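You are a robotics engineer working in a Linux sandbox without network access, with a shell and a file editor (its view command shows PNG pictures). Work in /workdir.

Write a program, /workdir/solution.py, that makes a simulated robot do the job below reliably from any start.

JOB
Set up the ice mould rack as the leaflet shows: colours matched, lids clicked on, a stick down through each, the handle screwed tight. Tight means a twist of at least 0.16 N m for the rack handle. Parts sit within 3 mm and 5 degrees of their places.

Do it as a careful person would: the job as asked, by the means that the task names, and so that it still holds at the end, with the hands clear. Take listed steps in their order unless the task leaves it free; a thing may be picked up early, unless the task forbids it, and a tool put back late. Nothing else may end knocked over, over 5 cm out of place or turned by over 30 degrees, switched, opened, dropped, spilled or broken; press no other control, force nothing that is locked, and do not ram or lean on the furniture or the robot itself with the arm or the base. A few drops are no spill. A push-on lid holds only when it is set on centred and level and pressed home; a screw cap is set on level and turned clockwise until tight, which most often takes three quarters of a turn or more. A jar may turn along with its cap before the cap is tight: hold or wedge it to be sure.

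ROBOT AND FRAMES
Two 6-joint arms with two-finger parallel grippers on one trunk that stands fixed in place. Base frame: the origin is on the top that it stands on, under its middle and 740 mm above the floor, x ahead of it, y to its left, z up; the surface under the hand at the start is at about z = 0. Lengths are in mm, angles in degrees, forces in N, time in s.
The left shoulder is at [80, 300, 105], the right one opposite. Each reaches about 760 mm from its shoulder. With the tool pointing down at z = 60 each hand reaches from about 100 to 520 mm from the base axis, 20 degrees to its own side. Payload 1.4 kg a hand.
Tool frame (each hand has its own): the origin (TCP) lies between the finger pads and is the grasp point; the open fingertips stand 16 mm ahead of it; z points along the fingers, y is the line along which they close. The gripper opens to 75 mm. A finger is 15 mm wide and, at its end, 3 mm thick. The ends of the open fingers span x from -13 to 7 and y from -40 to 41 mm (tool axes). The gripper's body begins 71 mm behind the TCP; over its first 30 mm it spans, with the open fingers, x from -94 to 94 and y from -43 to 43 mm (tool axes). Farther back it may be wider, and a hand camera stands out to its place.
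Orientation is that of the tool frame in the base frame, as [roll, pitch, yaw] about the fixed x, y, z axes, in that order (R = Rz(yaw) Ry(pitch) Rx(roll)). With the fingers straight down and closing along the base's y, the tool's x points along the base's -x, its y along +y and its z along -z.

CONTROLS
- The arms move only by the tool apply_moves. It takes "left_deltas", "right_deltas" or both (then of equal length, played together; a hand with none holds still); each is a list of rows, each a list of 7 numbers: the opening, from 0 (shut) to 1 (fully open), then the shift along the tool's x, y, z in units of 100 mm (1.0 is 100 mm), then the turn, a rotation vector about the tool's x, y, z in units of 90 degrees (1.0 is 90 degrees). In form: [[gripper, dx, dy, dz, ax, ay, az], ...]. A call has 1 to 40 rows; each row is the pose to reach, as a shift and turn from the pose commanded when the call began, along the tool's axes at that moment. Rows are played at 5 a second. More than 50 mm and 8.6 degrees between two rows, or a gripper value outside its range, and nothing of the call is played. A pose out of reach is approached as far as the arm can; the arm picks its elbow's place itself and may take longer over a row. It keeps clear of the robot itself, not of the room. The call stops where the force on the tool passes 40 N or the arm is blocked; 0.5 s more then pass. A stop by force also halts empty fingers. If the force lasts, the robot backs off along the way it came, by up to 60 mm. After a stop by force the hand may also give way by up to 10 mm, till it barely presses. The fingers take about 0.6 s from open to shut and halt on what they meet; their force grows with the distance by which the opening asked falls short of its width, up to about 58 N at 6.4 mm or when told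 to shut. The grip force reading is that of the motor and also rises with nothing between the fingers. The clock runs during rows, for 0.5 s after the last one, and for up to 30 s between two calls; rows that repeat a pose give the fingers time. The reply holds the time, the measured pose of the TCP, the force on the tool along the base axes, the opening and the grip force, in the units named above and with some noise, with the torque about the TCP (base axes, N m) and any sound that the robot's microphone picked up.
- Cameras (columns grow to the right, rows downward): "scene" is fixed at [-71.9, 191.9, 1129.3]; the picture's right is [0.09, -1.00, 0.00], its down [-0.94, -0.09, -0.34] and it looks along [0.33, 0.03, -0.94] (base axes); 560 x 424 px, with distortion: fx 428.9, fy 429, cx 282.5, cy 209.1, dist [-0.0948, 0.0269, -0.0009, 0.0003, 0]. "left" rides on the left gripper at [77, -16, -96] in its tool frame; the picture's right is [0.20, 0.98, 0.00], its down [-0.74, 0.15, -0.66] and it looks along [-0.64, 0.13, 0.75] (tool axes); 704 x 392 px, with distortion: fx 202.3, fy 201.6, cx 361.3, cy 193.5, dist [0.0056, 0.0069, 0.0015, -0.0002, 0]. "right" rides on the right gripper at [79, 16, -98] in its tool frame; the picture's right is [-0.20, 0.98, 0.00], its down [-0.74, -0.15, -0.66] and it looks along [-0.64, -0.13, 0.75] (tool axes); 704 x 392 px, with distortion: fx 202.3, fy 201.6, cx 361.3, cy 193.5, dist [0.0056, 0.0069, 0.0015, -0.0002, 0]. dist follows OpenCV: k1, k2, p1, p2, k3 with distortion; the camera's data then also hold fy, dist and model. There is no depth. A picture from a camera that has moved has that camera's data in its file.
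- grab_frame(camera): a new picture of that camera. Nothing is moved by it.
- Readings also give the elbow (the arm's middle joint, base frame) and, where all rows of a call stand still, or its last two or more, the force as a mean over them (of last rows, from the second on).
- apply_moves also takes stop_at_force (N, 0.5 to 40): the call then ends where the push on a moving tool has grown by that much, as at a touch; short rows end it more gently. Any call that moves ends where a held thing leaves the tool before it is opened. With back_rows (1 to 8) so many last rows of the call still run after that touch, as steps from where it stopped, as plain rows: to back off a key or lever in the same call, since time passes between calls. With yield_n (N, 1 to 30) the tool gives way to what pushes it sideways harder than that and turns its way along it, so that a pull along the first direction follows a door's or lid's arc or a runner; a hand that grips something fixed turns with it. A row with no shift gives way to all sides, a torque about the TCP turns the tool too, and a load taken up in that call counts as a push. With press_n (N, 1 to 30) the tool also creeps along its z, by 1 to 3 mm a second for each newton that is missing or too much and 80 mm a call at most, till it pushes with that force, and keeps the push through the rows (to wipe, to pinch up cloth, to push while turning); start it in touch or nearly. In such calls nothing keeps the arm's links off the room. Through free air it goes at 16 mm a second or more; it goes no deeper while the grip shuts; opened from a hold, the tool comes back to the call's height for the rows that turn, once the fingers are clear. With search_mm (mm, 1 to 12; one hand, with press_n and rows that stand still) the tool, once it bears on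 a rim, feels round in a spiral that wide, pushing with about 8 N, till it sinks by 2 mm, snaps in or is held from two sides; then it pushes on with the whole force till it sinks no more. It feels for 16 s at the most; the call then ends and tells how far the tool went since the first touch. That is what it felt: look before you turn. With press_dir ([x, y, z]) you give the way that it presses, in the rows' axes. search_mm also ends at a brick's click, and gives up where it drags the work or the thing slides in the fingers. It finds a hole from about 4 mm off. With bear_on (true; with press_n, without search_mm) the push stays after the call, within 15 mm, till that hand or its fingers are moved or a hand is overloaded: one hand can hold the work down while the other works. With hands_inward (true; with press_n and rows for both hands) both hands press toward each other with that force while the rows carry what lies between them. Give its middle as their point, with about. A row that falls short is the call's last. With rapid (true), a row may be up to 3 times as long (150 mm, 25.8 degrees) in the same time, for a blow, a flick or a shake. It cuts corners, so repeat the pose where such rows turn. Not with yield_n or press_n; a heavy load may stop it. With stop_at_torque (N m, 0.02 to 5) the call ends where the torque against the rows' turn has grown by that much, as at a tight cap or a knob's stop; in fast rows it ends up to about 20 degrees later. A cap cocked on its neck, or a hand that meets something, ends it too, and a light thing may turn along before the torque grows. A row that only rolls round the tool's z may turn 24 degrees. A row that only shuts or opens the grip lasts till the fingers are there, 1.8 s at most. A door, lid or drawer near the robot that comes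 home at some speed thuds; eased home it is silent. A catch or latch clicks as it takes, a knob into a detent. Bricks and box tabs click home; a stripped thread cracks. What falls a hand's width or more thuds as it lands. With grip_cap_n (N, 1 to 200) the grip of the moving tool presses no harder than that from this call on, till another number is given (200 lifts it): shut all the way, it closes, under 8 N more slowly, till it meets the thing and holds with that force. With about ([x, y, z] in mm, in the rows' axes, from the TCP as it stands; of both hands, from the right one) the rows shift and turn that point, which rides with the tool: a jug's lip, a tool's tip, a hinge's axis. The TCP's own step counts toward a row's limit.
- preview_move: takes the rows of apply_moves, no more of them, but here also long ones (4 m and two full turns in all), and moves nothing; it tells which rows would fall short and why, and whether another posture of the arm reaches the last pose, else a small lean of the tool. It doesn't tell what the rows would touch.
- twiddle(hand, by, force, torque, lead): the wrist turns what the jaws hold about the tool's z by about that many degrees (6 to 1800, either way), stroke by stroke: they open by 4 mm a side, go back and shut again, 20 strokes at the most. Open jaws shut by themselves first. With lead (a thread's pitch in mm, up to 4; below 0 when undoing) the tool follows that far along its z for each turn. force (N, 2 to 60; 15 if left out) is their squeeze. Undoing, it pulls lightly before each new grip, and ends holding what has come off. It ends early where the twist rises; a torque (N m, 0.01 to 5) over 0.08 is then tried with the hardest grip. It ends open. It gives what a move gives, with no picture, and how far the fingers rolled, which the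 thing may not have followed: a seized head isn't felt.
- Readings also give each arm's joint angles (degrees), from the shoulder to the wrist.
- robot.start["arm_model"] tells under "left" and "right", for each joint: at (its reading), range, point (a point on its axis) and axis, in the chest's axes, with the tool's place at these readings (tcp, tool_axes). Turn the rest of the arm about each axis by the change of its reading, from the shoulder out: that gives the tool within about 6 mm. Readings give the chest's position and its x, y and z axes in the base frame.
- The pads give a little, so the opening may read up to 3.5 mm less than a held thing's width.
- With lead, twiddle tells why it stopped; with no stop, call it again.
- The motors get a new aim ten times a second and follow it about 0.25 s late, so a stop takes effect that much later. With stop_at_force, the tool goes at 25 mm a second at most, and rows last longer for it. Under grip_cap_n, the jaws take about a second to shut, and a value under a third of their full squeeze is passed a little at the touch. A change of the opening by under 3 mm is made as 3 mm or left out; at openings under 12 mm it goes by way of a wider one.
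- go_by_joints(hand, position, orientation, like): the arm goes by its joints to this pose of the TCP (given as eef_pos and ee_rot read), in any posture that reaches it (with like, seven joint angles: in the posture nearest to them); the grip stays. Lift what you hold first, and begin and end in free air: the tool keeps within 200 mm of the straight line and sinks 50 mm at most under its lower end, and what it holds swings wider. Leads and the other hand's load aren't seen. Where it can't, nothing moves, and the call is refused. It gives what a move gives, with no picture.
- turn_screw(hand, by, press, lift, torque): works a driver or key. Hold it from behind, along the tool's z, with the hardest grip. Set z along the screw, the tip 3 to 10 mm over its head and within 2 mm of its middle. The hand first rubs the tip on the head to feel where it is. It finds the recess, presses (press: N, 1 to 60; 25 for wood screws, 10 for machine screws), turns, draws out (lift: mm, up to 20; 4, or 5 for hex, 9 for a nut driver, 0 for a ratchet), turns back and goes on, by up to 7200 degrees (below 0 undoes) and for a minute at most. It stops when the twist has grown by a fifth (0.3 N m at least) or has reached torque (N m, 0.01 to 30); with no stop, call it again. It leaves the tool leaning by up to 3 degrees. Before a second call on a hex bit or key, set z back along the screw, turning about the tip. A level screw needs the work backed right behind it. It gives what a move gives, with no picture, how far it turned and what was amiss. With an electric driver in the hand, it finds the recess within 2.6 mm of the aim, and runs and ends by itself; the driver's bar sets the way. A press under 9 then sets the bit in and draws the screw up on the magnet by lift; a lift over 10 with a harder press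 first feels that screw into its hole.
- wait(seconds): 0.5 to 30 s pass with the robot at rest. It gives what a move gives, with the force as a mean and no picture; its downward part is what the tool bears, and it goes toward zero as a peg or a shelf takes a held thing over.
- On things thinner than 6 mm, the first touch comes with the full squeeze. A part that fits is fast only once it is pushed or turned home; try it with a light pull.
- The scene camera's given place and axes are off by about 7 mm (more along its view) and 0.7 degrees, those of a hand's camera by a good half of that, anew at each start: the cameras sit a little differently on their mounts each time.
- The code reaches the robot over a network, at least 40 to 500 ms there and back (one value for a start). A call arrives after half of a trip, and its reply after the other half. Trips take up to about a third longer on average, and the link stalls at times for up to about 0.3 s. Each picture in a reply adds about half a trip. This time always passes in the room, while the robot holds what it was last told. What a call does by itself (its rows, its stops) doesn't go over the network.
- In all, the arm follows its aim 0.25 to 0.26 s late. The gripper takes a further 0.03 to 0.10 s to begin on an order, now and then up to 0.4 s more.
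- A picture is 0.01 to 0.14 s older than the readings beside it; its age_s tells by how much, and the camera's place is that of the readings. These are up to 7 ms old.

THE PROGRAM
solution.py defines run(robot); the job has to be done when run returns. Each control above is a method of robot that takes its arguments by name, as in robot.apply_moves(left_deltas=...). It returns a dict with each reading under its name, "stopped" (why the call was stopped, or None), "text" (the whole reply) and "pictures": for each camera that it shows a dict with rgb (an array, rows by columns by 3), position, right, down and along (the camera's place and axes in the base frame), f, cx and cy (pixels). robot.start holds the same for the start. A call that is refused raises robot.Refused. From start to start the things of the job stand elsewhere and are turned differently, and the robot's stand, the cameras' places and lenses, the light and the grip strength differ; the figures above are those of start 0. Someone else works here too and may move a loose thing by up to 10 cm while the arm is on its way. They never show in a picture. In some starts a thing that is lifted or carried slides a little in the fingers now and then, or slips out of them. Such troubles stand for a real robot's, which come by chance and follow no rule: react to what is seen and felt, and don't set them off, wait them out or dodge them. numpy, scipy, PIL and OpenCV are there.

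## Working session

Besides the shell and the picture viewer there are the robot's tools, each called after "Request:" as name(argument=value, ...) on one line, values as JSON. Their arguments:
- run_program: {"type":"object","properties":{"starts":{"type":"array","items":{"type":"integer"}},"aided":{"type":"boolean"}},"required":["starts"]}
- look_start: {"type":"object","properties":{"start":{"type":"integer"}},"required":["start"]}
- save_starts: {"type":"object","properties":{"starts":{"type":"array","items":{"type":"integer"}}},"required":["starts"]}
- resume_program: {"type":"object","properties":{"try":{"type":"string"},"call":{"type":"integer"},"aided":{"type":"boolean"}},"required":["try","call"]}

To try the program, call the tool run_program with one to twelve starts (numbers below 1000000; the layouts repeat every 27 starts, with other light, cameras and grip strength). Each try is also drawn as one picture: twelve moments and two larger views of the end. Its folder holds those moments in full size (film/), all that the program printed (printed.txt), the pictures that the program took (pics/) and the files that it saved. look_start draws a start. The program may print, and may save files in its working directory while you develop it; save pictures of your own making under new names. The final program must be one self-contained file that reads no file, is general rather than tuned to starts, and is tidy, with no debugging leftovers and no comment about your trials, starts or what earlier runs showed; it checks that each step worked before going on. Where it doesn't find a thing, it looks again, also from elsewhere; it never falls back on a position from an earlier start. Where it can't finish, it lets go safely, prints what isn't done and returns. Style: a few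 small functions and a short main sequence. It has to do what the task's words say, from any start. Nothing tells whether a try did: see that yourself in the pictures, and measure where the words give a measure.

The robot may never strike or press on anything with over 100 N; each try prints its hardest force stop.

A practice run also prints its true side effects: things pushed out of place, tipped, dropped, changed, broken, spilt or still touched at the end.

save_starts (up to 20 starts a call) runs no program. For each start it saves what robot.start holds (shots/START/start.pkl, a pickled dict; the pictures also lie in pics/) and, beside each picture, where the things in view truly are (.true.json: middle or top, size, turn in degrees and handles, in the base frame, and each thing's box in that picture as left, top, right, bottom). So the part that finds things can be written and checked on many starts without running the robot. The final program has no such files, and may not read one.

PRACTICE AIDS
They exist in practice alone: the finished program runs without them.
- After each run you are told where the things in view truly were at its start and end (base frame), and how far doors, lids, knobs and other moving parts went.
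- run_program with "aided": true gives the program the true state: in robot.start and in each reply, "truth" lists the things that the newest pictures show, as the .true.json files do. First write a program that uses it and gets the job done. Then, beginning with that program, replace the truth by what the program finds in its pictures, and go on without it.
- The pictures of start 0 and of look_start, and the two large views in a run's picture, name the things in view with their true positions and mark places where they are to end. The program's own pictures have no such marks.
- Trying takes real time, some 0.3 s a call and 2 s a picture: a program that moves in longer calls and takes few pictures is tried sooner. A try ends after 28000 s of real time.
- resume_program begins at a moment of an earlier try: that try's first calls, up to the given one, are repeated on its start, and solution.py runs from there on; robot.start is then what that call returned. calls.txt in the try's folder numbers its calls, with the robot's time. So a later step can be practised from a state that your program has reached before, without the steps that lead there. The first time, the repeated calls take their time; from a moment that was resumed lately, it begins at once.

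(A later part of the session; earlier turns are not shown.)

```bash
cd /workdir/dev; cat src/f_things.py
```

```text
# ---------------------------------------------------------------- the things of the job

KNOB = 105.0  # how far the middle of the handle's knob is from its foot


class Thing:
    """Something whose shape is known. Its own origin is the middle of its foot, and z runs up through it."""

    centre, fewest = 0.0, 20  # the height of its middle; the fewest points of its edges that show it well
    oriented, home_grasps = False, None  # whether orient has been at work; the grasps that it goes home in, if they differ
    slip = [3, 0.7, 2, 1, 3, 1]  # how far it may be from where it is thought to be in the fingers, along and about the tool's axes
    riders = ()  # the parts that help to show it, each with its pose in this thing's axes

    def __init__(self, place, colour=None):
        self.place, self.colour = place, colour
        self.hole = None  # where in the rack it has been put
        self.others = None  # the obstacles that may hide it
        self.score, self.checked = 1.0, False  # how sure it is, and whether it has been seen from near by
        self.failures, self.looks = [], 0  # the tool poses that have not got it home; how often it has been looked for
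        self.misses = 0  # how often it has not gone in

    def __str__(self):
        return COLOURS[self.colour] + type(self).__name__.lower()

    @classmethod
    def lying(cls, colour, middle, yaw=0.0, tilt=0.0):
        """One that has its middle here and leans by tilt toward yaw."""
        return cls(pose(spin(Z, yaw) @ spin(Y, tilt), middle) @ shift(0, 0, -cls.centre), colour)

    @property
    def middle(self):
        return apply(self.place, self.centre * Z)

    @property
    def tilt(self):
        return tilt_of(self.place)

    def solids(self):
        return [(self.place, solid) for solid in self.bulk]

    def hidden(self, view, points):
        return np.zeros(len(points), bool) if self.others is None else self.others.hide(points, view.eye)

    def marks(self, view, place, reach):
        """Marks on its edges if it had this pose, and how many points of these are in view."""
        marks, step = (np.concatenate(column) for column in zip(*self.edges(view, place, reach)))
        step[self.hidden(view, apply(place, marks[:, :3]))] = np.nan
        marks, count = marks[step > 9], np.isfinite(step).sum()
        for part, seat in self.riders:
            more, seen = part.marks(view, place @ seat, reach)
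            marks, count = np.r_[marks, np.c_[apply(seat, more[:, :3]), more[:, 3:]]], count + seen
        return marks, count

    def refit(self, views, spread=None, reaches=(8, 5, 3, 2), pivot=None):
        """Moves its edges onto those in the pictures. The spread is for a shift and a turn in the pivot's axes."""
        pivot = shift(self.middle) if pivot is None else pivot
        x, relative = np.zeros(6), inv(pivot) @ self.place
        for reach in reaches:
            marks = [(view, found) for view in views if len(found := self.marks(view, self.place, reach)[0]) >= 4]
            if marks:
                x = solve(lambda x: np.concatenate([misses(view, found, nudged(pivot, x) @ relative) for view, found in marks]),
                          self.freedom() if spread is None else spread, reach / 2, x, 2)
                self.place = nudged(pivot, x) @ relative

    def agreement(self, view):
        """The share of its visible edges that the picture has, when it may be shifted a little."""
        marks, count = self.marks(view, self.place, 3)
        off = misses(view, marks, self.place) - grid(*[np.arange(-2, 2.1, 0.5)] * 2).reshape(-1, 2) @ marks[:, 5:].T
        return ramp(abs(off) - 0.3 * view.scale(self.middle), 1.3, 0.5).sum(1).max() / max(count, self.fewest)

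    def likeness(self, views):
        """How well the pictures that show its place agree that it is there, from 0 to 1; None if none does."""
        scores = [ramp(colouring, 0, 0.7) * self.agreement(view) for view in views if (colouring := self.colouring(view)) is not None]
        return np.mean(sorted(scores)[len(scores) // 3:]) if scores else None

    def colouring(self, view):
        """How well its colours fit those in the picture; None if too little of it is in view."""
        return 1.0

    def orient(self, view):
        """Makes out what only a picture from near by shows."""

    def goes_home(self, grip, width):
        """Whether it can be put in its place with this grip."""
        return True

    def search(self, view, places):
        """Moves it to the one of these poses that lays its silhouette on the most steps in the picture."""
        points, uv, normal = self.silhouette(view, self.place, 90)
        uv = view.project(apply(places, points))
        steps = np.linalg.norm(view.colours(uv + 1.2 * normal) - view.colours(uv - 1.2 * normal), axis=-1)
        self.place = places[np.nan_to_num(ramp(steps, 8, 30), nan=0.4).sum(1).argmax()]

    def silhouette(self, view, place, count):
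        """The outlines of its convex pieces, without what lies within another piece."""
        pieces = [outline(view, place, corners, count // (2 if n else 1)) for n, corners in enumerate(self.pieces)]
        points, uv, normal = (np.vstack(column) for column in zip(*pieces))
        keep = np.ones(len(uv), bool)
        for _, rim, out in pieces:
            if len(rim) and len(pieces) > 1:
                keep &= (uv @ out.T - (rim * out).sum(1)).max(1) > -0.5
        return points[keep], uv[keep], normal[keep]

    def tinted(self, view):
        return lambda rgb: np.dstack([rgb, 120 * view.tint(rgb, self.colour)])


class Plastic(Thing):
    """A mould or a lid."""

    def holes(self):
        return np.flatnonzero(Rack.hole_colours == self.colour)

    def edges(self, view, place, reach):
        """Steps along its rim, and along its silhouette except where the rim or the rack's colour would mislead."""
        radius, height, sign = self.rim
        eye = unit(apply(inv(place), view.eye) - height * Z)
        all_round = sign < 0 and reach <= 3 and eye[2] > 0.25
        points, uv, normal = self.silhouette(view, place, 64)
        marks, step = edge_marks(view, points, uv, normal, reach, self.tinted(view) if reach > 2 else None)
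        if self.hole is not None:
            step[view.tint(view.colours(uv + normal * (reach + 1)), self.colour) > 0.4] = np.nan
        yield marks, np.where(all_round & (points[:, 2] > height - 8), np.nan, step)
        points, uv, normal = outline(view, place, circle(radius, height, 64), 48)
        keep = all_round | (eye[2] > 0.25) & (points @ unit(eye * (1, 1, 0)) > 0.3 * radius)
        marks, step = edge_marks(view, points[keep], uv[keep], normal[keep], reach, brightness, sign)
        yield marks, 1.7 * step

    def colouring(self, view):
        """How much more its inside has its colour than its surroundings do."""
        points, uv, normal = outline(view, self.place, self.pieces[0][::2], 24)
        seen = ~self.hidden(view, apply(self.place, points))
        if seen.sum() < 8:
            return None
        inward = (uv[seen].mean(0) - uv[seen]) * np.array([0.2, 0.55])[:, None, None]
        *inside, around = view.tint(view.colours(uv[seen] + np.r_[inward, [normal[seen] * (1.5 + 2 * view.scale(self.middle))]]), self.colour)
        if np.isfinite(inside).sum() < 16:
            return None
        return np.nanmean(inside) - (self.hole is None) * np.nansum(around) / max(np.isfinite(around).sum(), 1)


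class Mould(Plastic):
    centre, focus, height, rim = 37.0, 37.0, 70.0, (22.8, 70, -1)
    seat, release, rises = 6.0, 8.0, (25, 54)
    pieces = [np.r_[circle(17.5, -1, 64), circle(24, 70, 64)]]
    bulk = [(0, 0, 17.5, 24.5, 0, 70)]
    balls = beads((0, 0, 14, 22), (0, 0, 58, 28), count=2)
    grasps = ([Grasp(pinch(62, 6, lean), ANY_WAY, 48, 66, 10, abs(lean) / 15) for lean in range(-60, 61, 12)]
              + [Grasp(pinch(50, 10, side * lean), ANY_WAY, 45, 66, 10, lean / 15) for lean in (72, 85, 100, 115, 130) for side in (-1, 1)])

    def rests(self, spot, azimuth):
        """How it can be left on a spot of the table: standing, or lying with its mouth sideways or toward the arm."""
        return [shift(spot)] + [self.lying(None, spot + 21 * Z, azimuth + yaw, 84.5).place for yaw in (95, 180, -95)]

    def freedom(self):
        return [20, 20, 4, 0.3, 0.3, 0.01] if self.tilt < 10 else [20, 20, 4, 6, 6, 12]


class Lid(Plastic):
    """A cap, and on it a boss with a funnel to the slot, which lies along x."""

    centre, focus, height, rim = 10.0, 10.0, 25.0, (27.3, 11, 1)
    seat, release, rises = 68.5, 68.5, (25, 26)
    pieces = [drum(27.3, 0, 11), box((-10, -5.8, 11), (10, 5.8, height))]
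    bulk = [(0, 0, 27.3, 27.3, 0, 11), (10, 5.8, 0, 0, 11, height)]
    balls = np.c_[circle(22, 6, 12), np.full(12, 8)]
    by_boss = [Grasp(pinch(11 + abs(lean) / 10, 16, lean, turn), EITHER_WAY, width, width + 20, 20, abs(lean) / 10 + turn / 60)
               for lean in range(-40, 31, 10) for turn, width in ((0, 11.5), (90, 20))]
    by_skirt = [Grasp(pinch(3.5 + abs(lean) / 8, 16, lean), ANY_WAY, 54.5, 72, 10, 3 + abs(lean) / 10) for lean in (-40, -25, -10, 10, 25)]
    grasps = by_boss + by_skirt
    home_grasps = by_boss + [NO_GRASP] * len(by_skirt)

    def goes_home(self, grip, width):
        return width < 30

    def rests(self, spot, azimuth):
        return [level_pose(*spot[:2], yaw, spot[2]) for yaw in (0, 45, 90, 135)]

    def freedom(self):
        return [20, 20, 4, 4, 4, 4 if self.oriented else 0.01]

    def edges(self, view, place, reach):
        yield from super().edges(view, place, reach)
        if self.oriented and reach <= 3:
            for corners in (self.pieces[1], self.pieces[1][1::2]):
                yield edge_marks(view, *outline(view, place, corners, 20), 2)

    def orient(self, view):
        """Turns it so that the boss's top is brighter than the funnel and the surroundings."""
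        def frame(half_length, half_width, z):
            return np.r_[grid(np.linspace(-half_length, half_length, 7), (-half_width, half_width), [z]).reshape(-1, 3),
                         grid((-half_length, half_length), (-half_width / 3, half_width / 3), [z]).reshape(-1, 3)]
        zones = np.r_[frame(5, 0.7, self.height - 2), frame(8.7, 4.6, self.height), frame(11.7, 7.4, self.height)]
        weights = np.repeat([-1, 1.6, -0.6], len(zones) // 3)
        places = self.place @ pose(spin(Z, np.arange(0, 180, 4))[:, None], grid(*[np.linspace(-2, 2, 7)] * 2, [0]).reshape(-1, 3))
        scores = np.nan_to_num(np.log(brightness(view.at(apply(places, zones))) + 10) @ weights)
        self.place, self.oriented = places[scores.max(1).argmax(), 24], True
        self.refit([view], None, (2, 2))


class Stick(Thing):
    """Its width lies along x, and its ends are round."""

    centre, focus, height, fewest = 57.0, 82.0, 114.0, 8
    seat, release, rises = 9.0, 68.0, (34, 38)
    slip = [1.5, 0.5, 1, 0.7, 2, 0.3]
    spine = np.outer(np.arange(5, 111, 3), Z)
    foot = (5 * (Z - spin(Y, np.arange(-90, 91, 10)) @ Z)[:, None] + (Y, -Y)).reshape(-1, 3)
    pieces = [np.r_[foot, height * Z - foot]]
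    bulk = [(5, 1, 0, 0, 0, height)]
    balls = beads((0, 0, 4, 6), (0, 0, 110, 6), count=10)
    by_faces = [Grasp(pinch(height, 8, lean), EITHER_WAY, 2, 24, 20, abs(lean) / 15 + abs(height - 58) / 20)
                for lean in range(-50, 51, 10) for height in (48, 58, 72, 90)]
    by_edges = [Grasp(pinch(height, 8, lean, 90), EITHER_WAY, 10, 22, 20, 2 + abs(lean) / 15 + abs(height - 58) / 20)
                for lean in range(-60, 0, 10) for height in (48, 58, 72, 90)]
    grasps = by_faces + by_edges

    def holes(self):
        return range(6)

    def rests(self, spot, azimuth):
        return []

    def freedom(self):
        return [1.5, 1.5, 0.1, 1, 1.5, 0.01]

    def edges(self, view, place, reach):
        """The strip along its middle line, and the places where its colour ends at its foot."""
        points, uv, normal = line(view, place, self.spine, Z)
        half = sum(abs(((view.project(apply(place, points + side)) - uv) * normal).sum(1, keepdims=True)) for side in (5 * X, Y))
        strip, step = edge_marks(view, points, uv, normal, reach, half=np.maximum(half, 1.2))
        yield strip, step
        own, down = np.median(view.colours(strip[1:8, 3:5]), 0), unit(uv[0] - uv[1])
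        points, uv, normal = outline(view, place, self.foot, 60)
        tip = normal @ down > 0.75
        yield edge_marks(view, points[tip], uv[tip], normal[tip], reach, lambda rgb: np.linalg.norm(rgb - own, axis=-1).clip(0, 70), -1)


class Handle(Thing):
    """A steel socket, a rod and a black knob, which counts as its middle."""

    centre, focus, height = KNOB, 80.0, 116.0
    seat, release, rises, squeeze = 50.0, 57.0, (30, 19), 30
    slip = [3, 0.7, 0.4, 1, 3, 1]
    pieces = [drum(15.2, 95, 116), drum(7, 0, 19), drum(3.9, 19, 95)]
    bulk = [(0, 0, 7, 5, 0, 95), (0, 0, 16, 16, 95, 116)]
    balls = np.r_[beads((0, 0, 6, 9), (0, 0, 88, 7), count=7), [(0, 0, KNOB, 19)]]
    grasps = ([Grasp(pinch(KNOB, 8, lean), ANY_WAY, 31, 50, 30, abs(abs(lean) - 70) / 15) for lean in (-60, -72, -85, -100, 60, 72, 85, 100)]
              + [Grasp(pinch(65, 13, lean), ANY_WAY, 8, 24, 30, 9) for lean in (-100, -85, -70, 70, 85, 100)])
    home_grasps = [Grasp(pinch(KNOB, 4, -22), ANY_WAY, 31, 50, 30)] * 3 + [NO_GRASP] * 11

    def holes(self):
        return [6]

    def goes_home(self, grip, width):
        """It has to be held from above, with its socket in the camera's view."""
        return -40 < lean_of(grip) < -4

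    def rests(self, spot, azimuth):
        return [self.lying(None, spot + 16 * Z + spin(Z, yaw) @ (50 * X), yaw, 85).place for yaw in azimuth + np.array([-90, -45, 0, 45, 90])]

    def freedom(self):
        return [20, 20, 0.3, 0.5, 0.5, 12] if self.oriented else [20, 20, 4, 3, 3, 12]

    def orient(self, view):
        """Lays it on the table or on a board, whichever the picture shows round its knob."""
        knob = view.project(self.middle)
        around = view.at(view.on_level(knob, 20) * (1, 1, 0) + circle(30, BOARD / 2))
        pale = np.nansum(view.tint(around, PALE)) / (np.nansum(view.woodiness(around)) + 1)
        self.place = self.lying(None, view.on_level(knob, 16 + BOARD * ramp(pale, 0.3, 0.7)), heading(self.place[:3, 2]), 85).place
        self.oriented = True
        self.refit([view], None, (5, 3, 2))

    def edges(self, view, place, reach):
        yield edge_marks(view, *self.silhouette(view, place, 60), reach, self.tinted(view))

    @staticmethod
    def rod_scores(view, places):
        """For each of these poses, how much of the rod is grey with wood to both sides of it; NaN if it is out of view."""
        axis = apply(places, np.outer(np.arange(36, 88, 5), Z))
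        aside = 11 * unit(np.cross(axis - view.eye, places[..., None, :3, 2]))
        scores = greyness(view.at(axis)) * np.sqrt(view.woodiness(view.at(axis - aside)) * view.woodiness(view.at(axis + aside)))
        seen = np.isfinite(scores).sum(-1)
        return np.where(seen > 5, np.nansum(scores, -1) / np.maximum(seen, 1), np.nan)

    def colouring(self, view):
        score = (self.rod_scores(view, self.place) if self.middle[2] < 45 else 1) * greyness(view.at(self.middle + circle(7, n=6))).mean()
        return score if np.isfinite(score) else None


class Holder(Thing):
    """The block in which the sticks stand in a row along x, on a board."""

    centre, fewest, shown_by = 30.0, 40, Stick
    slots = np.arange(-2.5, 3) * 36
    bulk = [(110, 14, 0, 0, -BOARD, centre)]

    def freedom(self):
        return [10, 10, 0.01, 0.01, 0.01, 2]

    def edges(self, view, place, reach):
        """Steps round its top, and round its dark empty slots."""
        yield edge_marks(view, *outline(view, place, box((-108, -14, 0), (108, 14, self.centre))[1::2], 40), reach)
        for slot in self.slots:
            if all(abs(seat[0, 3] - slot) > 9 for _, seat in self.riders):
                yield edge_marks(view, *outline(view, place, box((slot - 6, -1.7, 0), (slot + 6, 1.7, self.centre))[1::2], 10), reach, brightness, -1)


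class Rack(Thing):
    """Its y runs from the green holes to the purple ones."""

    centre, fewest, stud_top, shown_by = 48.0, 60, 62.0, Lid
    holes = np.array([[x, y, 48.0] for y in (76, 0, -76) for x in (46, -46)])
    hole_colours = np.repeat([PURPLE, ORANGE, GREEN], 2)
    bulk = [(83, 118, 0, 0, 0, centre), (0, 0, 8, 5, centre, stud_top)]

    def seat_for(self, part, hole, z):
        """The pose of a part in this hole, or on the stud, with its foot so high."""
        return self.place @ level_pose(*np.r_[self.holes, [Z]][hole, :2], 90, z)

    def freedom(self):
        return [8, 8, 0.01, 0.01, 0.01, 2]

    def edges(self, view, place, reach):
        """Steps in colourfulness at both edges of the rings round its holes."""
        for hole, colour in zip(self.holes, self.hole_colours):
            for radius, side in ((30.7, 1), (23.2, -1)):
                points, uv, normal = outline(view, place, hole + circle(radius, n=96))
                marks, step = edge_marks(view, points, uv, normal * side, reach, chroma, 1)
                yield marks, step * (hue(view.colours(marks[:, 3:5] - 1.5 * marks[:, 5:]), colour) > 0.5)
```

```bash
cd /workdir/dev; cat src/n_job.py
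```

```text
# ---------------------------------------------------------------- taking a part

def relocate(scene, arm, part, views):
    """Looks all round the place where a loose part was."""
    views = views + scene.look_round(arm, part.middle)
    if isinstance(part, Stick):
        scene.update_holder(views)
    else:
        scene.update_parts(views, [part.colour], part.middle)
    log('relocated', ' | '.join(f'{p} {p.middle.round().astype(int)} t{p.tilt:.0f} {p.score:.2f}' for p in scene.loose() if p.colour == part.colour))


def watch(scene, arm, view):
    """Makes sure that the loose parts near by are still where they were."""
    for part in scene.loose((Mould, Lid, Handle)):
        if part.score > SURE and np.linalg.norm((part.middle - view.tool[:3, 3])[:2]) < 220 and part is not arm.held and not part.checked:
            part.others = Obstacles(scene.solids(part))
            colouring = part.colouring(view)
            if colouring is not None and colouring < 0.1 and all(np.linalg.norm(part.middle - spot) > 20 for spot in scene.doubted):
                scene.doubted.append(part.middle)
                log('gone', part, part.middle, colouring)
                relocate(scene, arm, part, [view])
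                raise Trouble(f"the {part} seemed to be gone")


def sight(scene, part, view, *options):
    """Fits a loose part to a picture, a stick by way of its holder, and tells how well it matches."""
    if part not in scene.contents(scene.holder):
        return scene.examine(part, [view], *options)
    score = scene.examine(scene.holder, [view])
    log('stick itself', scene.examine(part, [view], None, (3, 2)), gap(scene.holder.place, part.place))
    return score


def check(scene, arm, part, R=None):
    """Looks at a loose part from near by, and all round it if it is not as expected."""
    azimuth = heading(part.middle - arm.base)
    if isinstance(part, Stick) and R is not None:
        R = leaning(azimuth, 10, wrap(heading(part.place[:3, 1]) - azimuth, 180))
    R = leaning(azimuth, 10) if R is None else R
    view = scene.look_at(arm, apply(part.place, part.focus * Z), R)
    part.score = sight(scene, part, view)
    log('check', part, part.middle, part.tilt, part.score)
    if part.score <= 0.5:
        return relocate(scene, arm, part, [view])
    part.checked = True
    part.orient(view)
    scene.table.forget(Obstacles(part.solids()))
    watch(scene, arm, view)


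def pick(scene, arm, part, grasp, tool):
    """Takes a part and lifts it."""
    grip, part.checked = inv(tool) @ part.place, False
    scene.go(arm, up(part.rises[0]) @ tool)
    old = part.place
    score = sight(scene, part, arm.look(), np.minimum(part.freedom(), [4, 4, 1.5, 1.5, 1.5, 4]), (5, 3, 2))
    log('hover', part, gap(old, part.place), score)
    if score < 0.25:
        raise Trouble(f"the {part} is not where it was")
    tool, out = part.place @ inv(grip), pull(scene, part)
    arm.straight(up(8) @ tool)
    arm.settle(up(8) @ tool)
    arm.straight(up(-2 * isinstance(part, Lid)) @ tool, free=False)
    arm.shut(grasp.squeeze)
    log('shut', arm.width, grasp.width, gap(arm.tool, tool), arm.force)
    if abs(arm.width - grasp.width + 1) > 3.5 or arm.width < 0.6:
        arm.open(grasp.opening)
        arm.straight(up(part.rises[0]) @ arm.tool)
        raise Trouble(f"the {part} was not caught")
    arm.held, arm.grip = part, nudged(np.eye(4), gap(arm.tool, tool) * (1, 0, not isinstance(part, Lid), 0, 1, 0)) @ grip
    if out.any():
        arm.straight(shift(out + 3 * Z) @ tool, free=False)
    arm.straight(shift(out + part.rises[0] * Z) @ tool)


def feel_grip(scene, arm, view):
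    """Corrects where the held part sits in the fingers, trying wide turns and slides where a small correction does not fit."""
    part, old = arm.held, arm.grip
    score = scene.examine(part, [view], part.slip, (8, 5, 3, 2), view.tool)
    if score < 0.45:
        fitted = part.place
        part.search(view, view.tool @ pose(spin(Y, np.arange(-40, 41, 2)), np.outer(range(-12, 7, 3), arm.grip[:3, 2])[:, None]).reshape(-1, 4, 4) @ arm.grip)
        wide = scene.examine(part, [view], part.slip, (5, 3, 2), view.tool)
        log('wide', score, wide, gap(np.eye(4), inv(view.tool) @ part.place @ inv(old)))
        if wide < score + 0.2:
            part.place = fitted
    arm.grip = inv(view.tool) @ part.place
    log('in hand', gap(np.eye(4), arm.grip @ inv(old)), score)


def let_go(arm, place):
    part, arm.held = arm.held, None
    part.place, part.oriented = place, False
    arm.push((0, 0, 0), 0)
    arm.open(min(arm.width + 17, 75))
    with suppress(Trouble):
        arm.straight(up(part.rises[0]) @ arm.tool)


def touch_down(scene, arm, tool):
    """Brings the held part down on the table, after a look at the spot."""
    part = arm.held
    watch(scene, arm, scene.look_at(arm, (tool @ arm.grip)[:3, 3], tool[:3, :3], 150))
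    scene.go(arm, up(part.rises[0]) @ tool)
    arm.straight(up(-2) @ tool, free=False, mm=7)
    log('touch down', part, (tool @ arm.grip)[:3, 3], gap(arm.tool, tool), arm.force)


def swings(scene, arm, share):
    """Ways to swing the fingers round the knob of the handle while it stands on the table, as tool poses at these shares of the way."""
    knob, lean = apply(arm.grip, KNOB * Z), lean_of(arm.grip)
    leans = lean + 1.15 * (-22 - lean) * share
    grips = pinch(KNOB, 0, leans) @ shift(-knob)
    spots = np.reshape([spot for spot in free_spots(scene, arm.held, 25) if not spot[2] and spot[0] > 20], (-1, 1, 1, 1, 3))
    tilts = np.outer((0, 8, 16), 1 - share)
    return (pose(spin(Z, ANY_WAY)[:, None, None] @ spin(Y, tilts), spots) @ grips).reshape(-1, len(share), 4, 4)


def swing(scene, arm):
    """Stands the handle on the table, and swings the loosened fingers round its knob till they hold it from above."""
    part, knob = arm.held, apply(arm.grip, KNOB * Z)
    tools = swings(scene, arm, np.linspace(0, 1, 9))
    q = arm.joints_for(np.concatenate([tools, up(25) @ tools[:, ::8]], 1))
    tools, q = (column[slack(q).min(1) > 4] for column in (tools, q))
    if not len(tools):
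        return
    cost = 6 * ramp(arm.room(q[:, :9:4], scene.obstacles(arm), arm.width).min(1), 20, 4) + abs(q[:, 0, 4:]).sum(1) / 60 + ramp(q[:, 0, 2], 70, 20)
    cost += 1 - ((tools[:, 0] @ arm.grip)[:, 2, 2] - 0.96) / 0.04
    if cost.min() >= 6:
        return
    tools, q = tools[cost.argmin()], q[cost.argmin(), :9]
    log('swing', lean_of(arm.grip), (tools[0] @ arm.grip)[:3, 3], tilt_of(tools[0] @ arm.grip), q[0], cost.min())
    touch_down(scene, arm, tools[0])
    arm.shut(13)
    log('stands', apply(arm.tool, arm.grip[:3, 3]), arm.force)
    arm.send(along([arm.aim] + [arm.loaded(one, knob, 5) for one in q], 12, 3))
    arm.shut(part.squeeze)
    standing, arm.grip = arm.tool, inv(tools[-1]) @ tools[0] @ arm.grip
    log('swung', apply(arm.tool, knob) - apply(tools[-1], knob), arm.force, arm.width)
    arm.straight(up(25) @ arm.tool)
    view = arm.look()
    x, lean = grid(np.arange(-12, 12.1, 1), np.arange(-50, 10, 0.7)).reshape(-1, 2).T
    places = standing @ shift(np.outer(x, X) + knob) @ inv(pinch(KNOB, 0, lean))
    places[:, 2, 3] = 7 * np.hypot(places[:, 0, 2], places[:, 1, 2])
    part.place = view.tool @ shift(knob * (1, 1, 0.5)) @ inv(pinch(KNOB, 0, -22))
    part.search(view, view.tool @ inv(standing) @ places)
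    arm.grip = inv(view.tool) @ part.place
    log('found', lean_of(arm.grip), apply(arm.grip, 105 * Z), arm.grip[:3, 3], part.agreement(view))
    feel_grip(scene, arm, view)


# ---------------------------------------------------------------- putting a part in the rack

GIVE = 1.5  # how far a part that has been fed onto something reads below it


def track_rack(scene, arm, view):
    """Corrects where the rack is, and looks round for it if it is not there."""
    old = scene.rack.place
    score = scene.examine(scene.rack, [view])
    log('rack', gap(old, scene.rack.place), score)
    if score < 0.3:
        tops = [80 * (hole in scene.seated(Lid)) or 74 * (hole in scene.seated(Mould)) for hole in range(6)]
        views = scene.look_round(arm, scene.rack.middle)
        scene.move(scene.rack, max((search_rack(view, tops) for view in views), key=lambda found: found[0])[1])
        scene.examine(scene.rack, views)
        raise Trouble("the rack has been moved")


def aim_at(scene, arm, hole, tool):
    """Brings the held part over a hole, looks at both, and gives the tool's pose for the part's release there."""
    part, grip = arm.held, arm.grip
    turned = scene.rack.place[:3, :3].T @ (tool @ grip)[:3, :3]
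    scene.go(arm, up(part.rises[1]) @ tool)
    view = arm.look()
    old = scene.rack.place
    score = scene.examine(scene.rack, [view], [3, 3, 0.01, 0.01, 0.01, 0.7], (4, 3, 2))
    log('rack near', gap(old, scene.rack.place), score)
    if score < 0.3:
        raise Trouble("the rack is not where it was")
    feel_grip(scene, arm, view)
    if np.linalg.norm(gap(grip, arm.grip)[3:]) > 8:
        raise Trouble(f"the {part} has turned in the fingers")
    spot = scene.rack.seat_for(part, hole, part.release)[:3, 3]
    if isinstance(part, Stick):
        lid = scene.seated(Lid)[hole]
        if scene.examine(lid, [view], [1.5, 1.5, 0.3, 1, 1, 0.01], (4, 3, 2)) > 0.4:
            log('slot', apply(lid.place, lid.height * Z) - spot, lid.tilt)
            spot[:2] = apply(lid.place, lid.height * Z)[:2]
    log('truly', part.middle, truths(part.middle))
    return pose(scene.rack.place[:3, :3] @ turned, spot + (part.misses > 1) * DICE.normal(0, (1.2, 1.2, 0))) @ inv(arm.grip)


def foot_height(arm):
    return (arm.tool @ arm.grip)[2, 3]


def feed(arm, tool, touch, end):
    """Lines the held part's foot up over the height at which it may touch, and lowers it step by step. Tells whether it has got to the end."""
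    foot, spot = arm.grip[:3, 3], (tool @ arm.grip)[:3, 3]
    aim, last = up(-spot[2]) @ tool, np.inf
    arm.straight(up(touch + 13) @ aim)
    arm.settle(up(touch + 13) @ aim, foot)
    for height in np.arange(touch + 7, end - 9, -5):
        arm.straight(up(height) @ aim, free=False)
        log('   fed', height, apply(arm.tool, foot) - spot * (1, 1, 0), arm.force)
        if foot_height(arm) < end or foot_height(arm) > last - 2.6:
            break
        last = foot_height(arm)
        if last > touch + 1:
            aim = shift(0.7 * (spot - apply(arm.tool, foot)) * (1, 1, 0)) @ aim
    return foot_height(arm) < end


def landed(arm, *levels):
    """Corrects how far the held part's foot is from the camera, now that it bears on one of these heights."""
    ray = unit(arm.grip[:3, 3] - arm.mount()[:3, 3])
    off = min((level - GIVE - foot_height(arm) for level in levels), key=abs)
    log('landed', foot_height(arm), off, arm.force)
    arm.grip = shift(ray * np.clip(off / min(arm.tool[2, :3] @ ray, -0.3), -5, 5)) @ arm.grip


def put_mould(scene, arm, tool):
    if not feed(arm, tool, Rack.centre, Rack.centre - 8):
        return False
    arm.straight(tool, free=False, mm=7)
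    return foot_height(arm) < Mould.release + 6


def hook(scene, arm, tool):
    """Tilts the held lid, hooks its skirt over the mould's rim, and levels it."""
    foot = apply(tool, arm.grip[:3, 3])
    stages = ((14, 6, 20), (14, 6, 8), (14, -3.5, 7), (0, -2.5, 4), (0, 0, -2))
    ways = np.array([[shift(foot + aside * way + rise * Z) @ pose(spin(np.cross(Z, way), tilt)) @ shift(-foot) @ tool for tilt, aside, rise in stages]
                     for way in circle(1, n=8)])
    q = arm.joints_for(ways[:, :3])
    under = [mould for mould in scene.seated(Mould).values() if np.linalg.norm((mould.middle - foot)[:2]) < 10]
    spare = np.minimum(slack(q), arm.room(q, scene.obstacles(arm, *under), arm.width) + 3).min(1)
    if spare.max() < 0.5:
        return feed(arm, tool, Lid.seat + 4, Lid.seat)
    first, *rest = ways[(np.minimum(spare, 5) + DICE.uniform(0, 1, len(ways)) - 9 * (spare < 0.5)).argmax()]
    arm.straight(first)
    arm.settle(first, arm.grip[:3, 3])
    for T in rest:
        arm.straight(T, free=False, mm=4)
    log('hooked', apply(arm.tool, arm.grip[:3, 3]) - foot, arm.force, spare.round())


def put_lid(scene, arm, tool):
    """Sets a lid on its mould and presses it till it clicks."""
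    foot, arm.heard = arm.grip[:3, 3], ""
    hook(scene, arm, tool)
    for newtons in range(8, 39, 6):
        if "snap" in arm.heard or arm.force[2] > 33 or foot_height(arm) > Lid.seat + 5:
            break
        arm.push(foot, newtons)
    log('pressed', newtons, apply(arm.tool, foot) - apply(tool, foot), arm.force)
    return "snap" in arm.heard


def put_stick(scene, arm, tool):
    """Feeds a stick into its slot, and lets it slide down till the fingers shut on nothing above it."""
    if not feed(arm, tool, Lid.seat + Lid.height, Stick.release + 5):
        landed(arm, Lid.seat + Lid.height - 0.5, Lid.seat + Lid.rim[1])
        return False
    opening = arm.width + 15
    for _ in range(5):
        arm.open(opening)
        arm.straight(up(max(Stick.seat + Stick.height + 20 - arm.tool[2, 3], 0)) @ arm.tool)
        arm.shut(arm.squeeze)
        log('slid', arm.width)
        if arm.width < 0.6:
            break
        arm.straight(up(-12) @ arm.tool, free=False)
    return True


def tighten(arm, tool):
    """Screws the handle down stroke by stroke, bearing on it so that the rack stays put. Tells whether it has got tight."""
    knob = apply(arm.grip, KNOB * Z)
    axis = shift(*apply(tool, knob)[:2], 0)
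    q = arm.joints_for(axis @ pose(spin(Z, np.arange(180, -181, -2))) @ inv(axis) @ tool)
    free = np.r_[(slack(q[:-1]) > 2) & (abs(np.diff(q, axis=0)).max(1) < 12) & (arm.own_room(q[:-1], 46) > 6), False]
    at = first = last = 90
    while free[last + 1] and last - at < 54:
        last += 1
    while first and free[first - 1] and last - first < 90:
        first -= 1
    log('strokes', first, last)
    turned = twist = 0
    while turned < 2500 and last - first > 12:
        while at < last:
            step = min(6 if twist < 0.17 else 1, last - at)
            at, turned = at + step, turned + 2 * step
            arm.send(along([arm.aim, arm.loaded(q[at] + np.clip(8 * (q[at] - arm.q), -arm.PLAY, arm.PLAY), knob, 8)], 25, 7))
            twist = arm.reply[arm.hand + "_ft_torque"][2]
            if twist > 0.17 or at == last:
                log('turn', turned, twist, rotvec(arm.tool[:3, :3] @ arm.tool_at(arm.aim)[:3, :3].T)[2], apply(arm.tool, knob) - apply(tool, knob), arm.force, arm.width)
            if twist > TIGHT:
                return True
        arm.push(knob, 0)
        arm.open(46)
        at = last - (last - first) // 18 * 18 if last - first >= 18 else first
        arm.follow(q[at:last:3][::-1], free=False)
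        arm.shut(Handle.squeeze)
        if abs(arm.width - 31) > 3:
            break
    return False


def put_handle(scene, arm, tool):
    """Feels the rack's height with the handle's socket, sets that on the stud, and screws it tight."""
    feed(arm, shift(22 * scene.rack.place[:3, 1]) @ tool, Rack.centre, Rack.centre - 10)
    landed(arm, Rack.centre)
    arm.straight(up(22) @ arm.tool)
    tool = aim_at(scene, arm, 6, tool)
    feed(arm, tool, Rack.stud_top, Handle.seat + 1)
    log('on stud', foot_height(arm), truths(scene.rack.middle))
    if abs(foot_height(arm) + GIVE - Handle.release) > 2.8:
        return False
    return tighten(arm, up(foot_height(arm) - Handle.release) @ tool)


def confirm(scene, arm, part):
    """Makes sure by sight that a mould or a lid is where it has been put in the rack."""
    def shown(views):
        seat, score = part.place, scene.examine(part, views, [1.5, 1.5, 2, 1, 1, 0.01])
        log('PLACED', part, part.hole, gap(seat, part.place), score, truths(part.middle))
        part.place = seat
        return score > 0.3
    if not isinstance(part, Plastic):
        return log('PLACED', part, part.hole)
    if not shown([scene.look_at(arm, apply(part.place, part.height * Z), arm.tool[:3, :3])]) and not shown(scene.look_round(arm, part.middle)):
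        part.hole = None
        relocate(scene, arm, part, [])
        raise Trouble(f"the {part} is not in its place")


def deliver(scene, arm, wanted):
    """Puts the held part in the rack, or on the table for another grip."""
    part = arm.held
    if type(part) is scene.due() is Handle and arm.width > 20 and lean_of(arm.grip) < 30 and not part.goes_home(arm.grip, arm.width):
        if np.isfinite(home_costs(scene, part, [6])[0, scene.workers.index(arm), 0]):
            swing(scene, arm)
    hole, tool = destination(scene, arm, wanted)
    if hole is not None:
        view = scene.look_at(arm, (scene.rack.middle + scene.rack.seat_for(part, hole, 48)[:3, 3]) / 2, tool[:3, :3], 140)
        track_rack(scene, arm, view)
    else:
        view = arm.look()
    feel_grip(scene, arm, view)
    hole, tool = destination(scene, arm, hole)
    log('deliver', part, hole, arm.joints_for(tool))
    if hole is None:
        touch_down(scene, arm, tool)
        return let_go(arm, tool @ arm.grip)
    tool = aim_at(scene, arm, hole, tool)
    if not {Mould: put_mould, Lid: put_lid, Stick: put_stick, Handle: put_handle}[type(part)](scene, arm, tool):
        part.misses += 1
        arm.straight(up(part.release + part.rises[1] - foot_height(arm)) @ arm.tool)
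        raise Trouble(f"the {part} did not go in")
    part.hole = hole
    let_go(arm, up(part.seat - part.release) @ tool @ arm.grip)
    confirm(scene, arm, part)


# ---------------------------------------------------------------- the job

def look_again(scene):
    """Looks over all the table for the parts that are missing."""
    scene.sweeps += 1
    views = [view for arm in scene.workers for view in sweep(scene, arm, DICE.uniform(-15, 15))]
    scene.update_parts(views, (PURPLE, ORANGE, GREEN, STEEL))
    log('swept', ' | '.join(f'{p} {p.middle.round().astype(int)} t{p.tilt:.0f} {p.score:.2f}' for p in scene.loose(scene.due())))


def advance(scene):
    """Takes one step toward having the parts that are due in the rack, after taking out a handle that lies in it."""
    wanted = [part for part in scene.loose(Handle) if pull(scene, part).any()] or [part for part in scene.loose(scene.due()) if scene.free_holes(part)]
    sure = [part for part in wanted if part.score > SURE or part.checked]
    unchecked = sorted((part for part in wanted if not part.checked and part.looks < 3), key=lambda part: part.looks - part.score)
    way = choose(scene, sure) if sure else None
    if way is None and unchecked:
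        part = unchecked[0]
        part.looks += 1
        return check(scene, sorted(scene.workers, key=lambda arm: np.linalg.norm(part.middle - arm.base))[-(part.looks == 2)], part)
    if way is None:
        log('no way', *[f'{p} {p.middle}' for p in sure])
        return look_again(scene)
    part, arm, grasp, hole = way
    log('choose', part, part.middle, part.tilt, arm.hand, part.grasps.index(grasp), hole)
    tool = reach(scene, arm, part, part.place, part.rises[0], [grasp])[1][0]
    part.failures.append(tool)
    arm.opening = grasp.opening
    if part.checked:
        pick(scene, arm, part, grasp, tool)
        deliver(scene, arm, hole)
    else:
        check(scene, arm, part, tool[:3, :3])
        part.failures.pop()


def recover(scene):
    """Makes sure of what the hands hold after something has gone wrong."""
    for arm in scene.workers:
        if arm.held:
            width = arm.width
            arm.shut(arm.squeeze)
            log('recover', width, arm.width)
            if arm.width < 0.6:
                part, arm.held = arm.held, None
                scene.things.remove(part)
                spot = arm.tool[:3, 3]
                log('LOST', part, spot)
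                scene.update_parts(scene.look_round(arm, spot), [part.colour], spot)


def assemble(scene):
    """Puts all the parts in the rack, in the leaflet's order."""
    done = vain = 0
    while scene.due() and vain < 24 and scene.sweeps < 4:
        checkpoint(scene)
        try:
            holding = [arm for arm in scene.workers if arm.held]
            deliver(scene, holding[0], None) if holding else advance(scene)
        except Trouble as trouble:
            log('TROUBLE', trouble)
            vain += 1
            with suppress(Trouble):
                recover(scene)
        vain += 1
        if done < (count := len(scene.things) - len(scene.loose(Thing))):
            done, vain, scene.sweeps = count, 0, 0


def retire(scene):
    """Leaves what a hand still holds on the table, takes the hands clear, and tells what is not done."""
    for arm in scene.workers:
        with suppress(Trouble):
            if arm.held:
                tool = destination(scene, arm, None, home=False)[1]
                touch_down(scene, arm, tool)
                let_go(arm, tool @ arm.grip)
        with suppress(Trouble):
            scene.park(arm)
    missing = [f"{count - len(scene.seated(kind))} x {kind.__name__.lower()}" for kind, count in JOB.items() if len(scene.seated(kind)) < count]
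    print("Not done: " + ", ".join(missing) if missing else "The rack is set up.")
```

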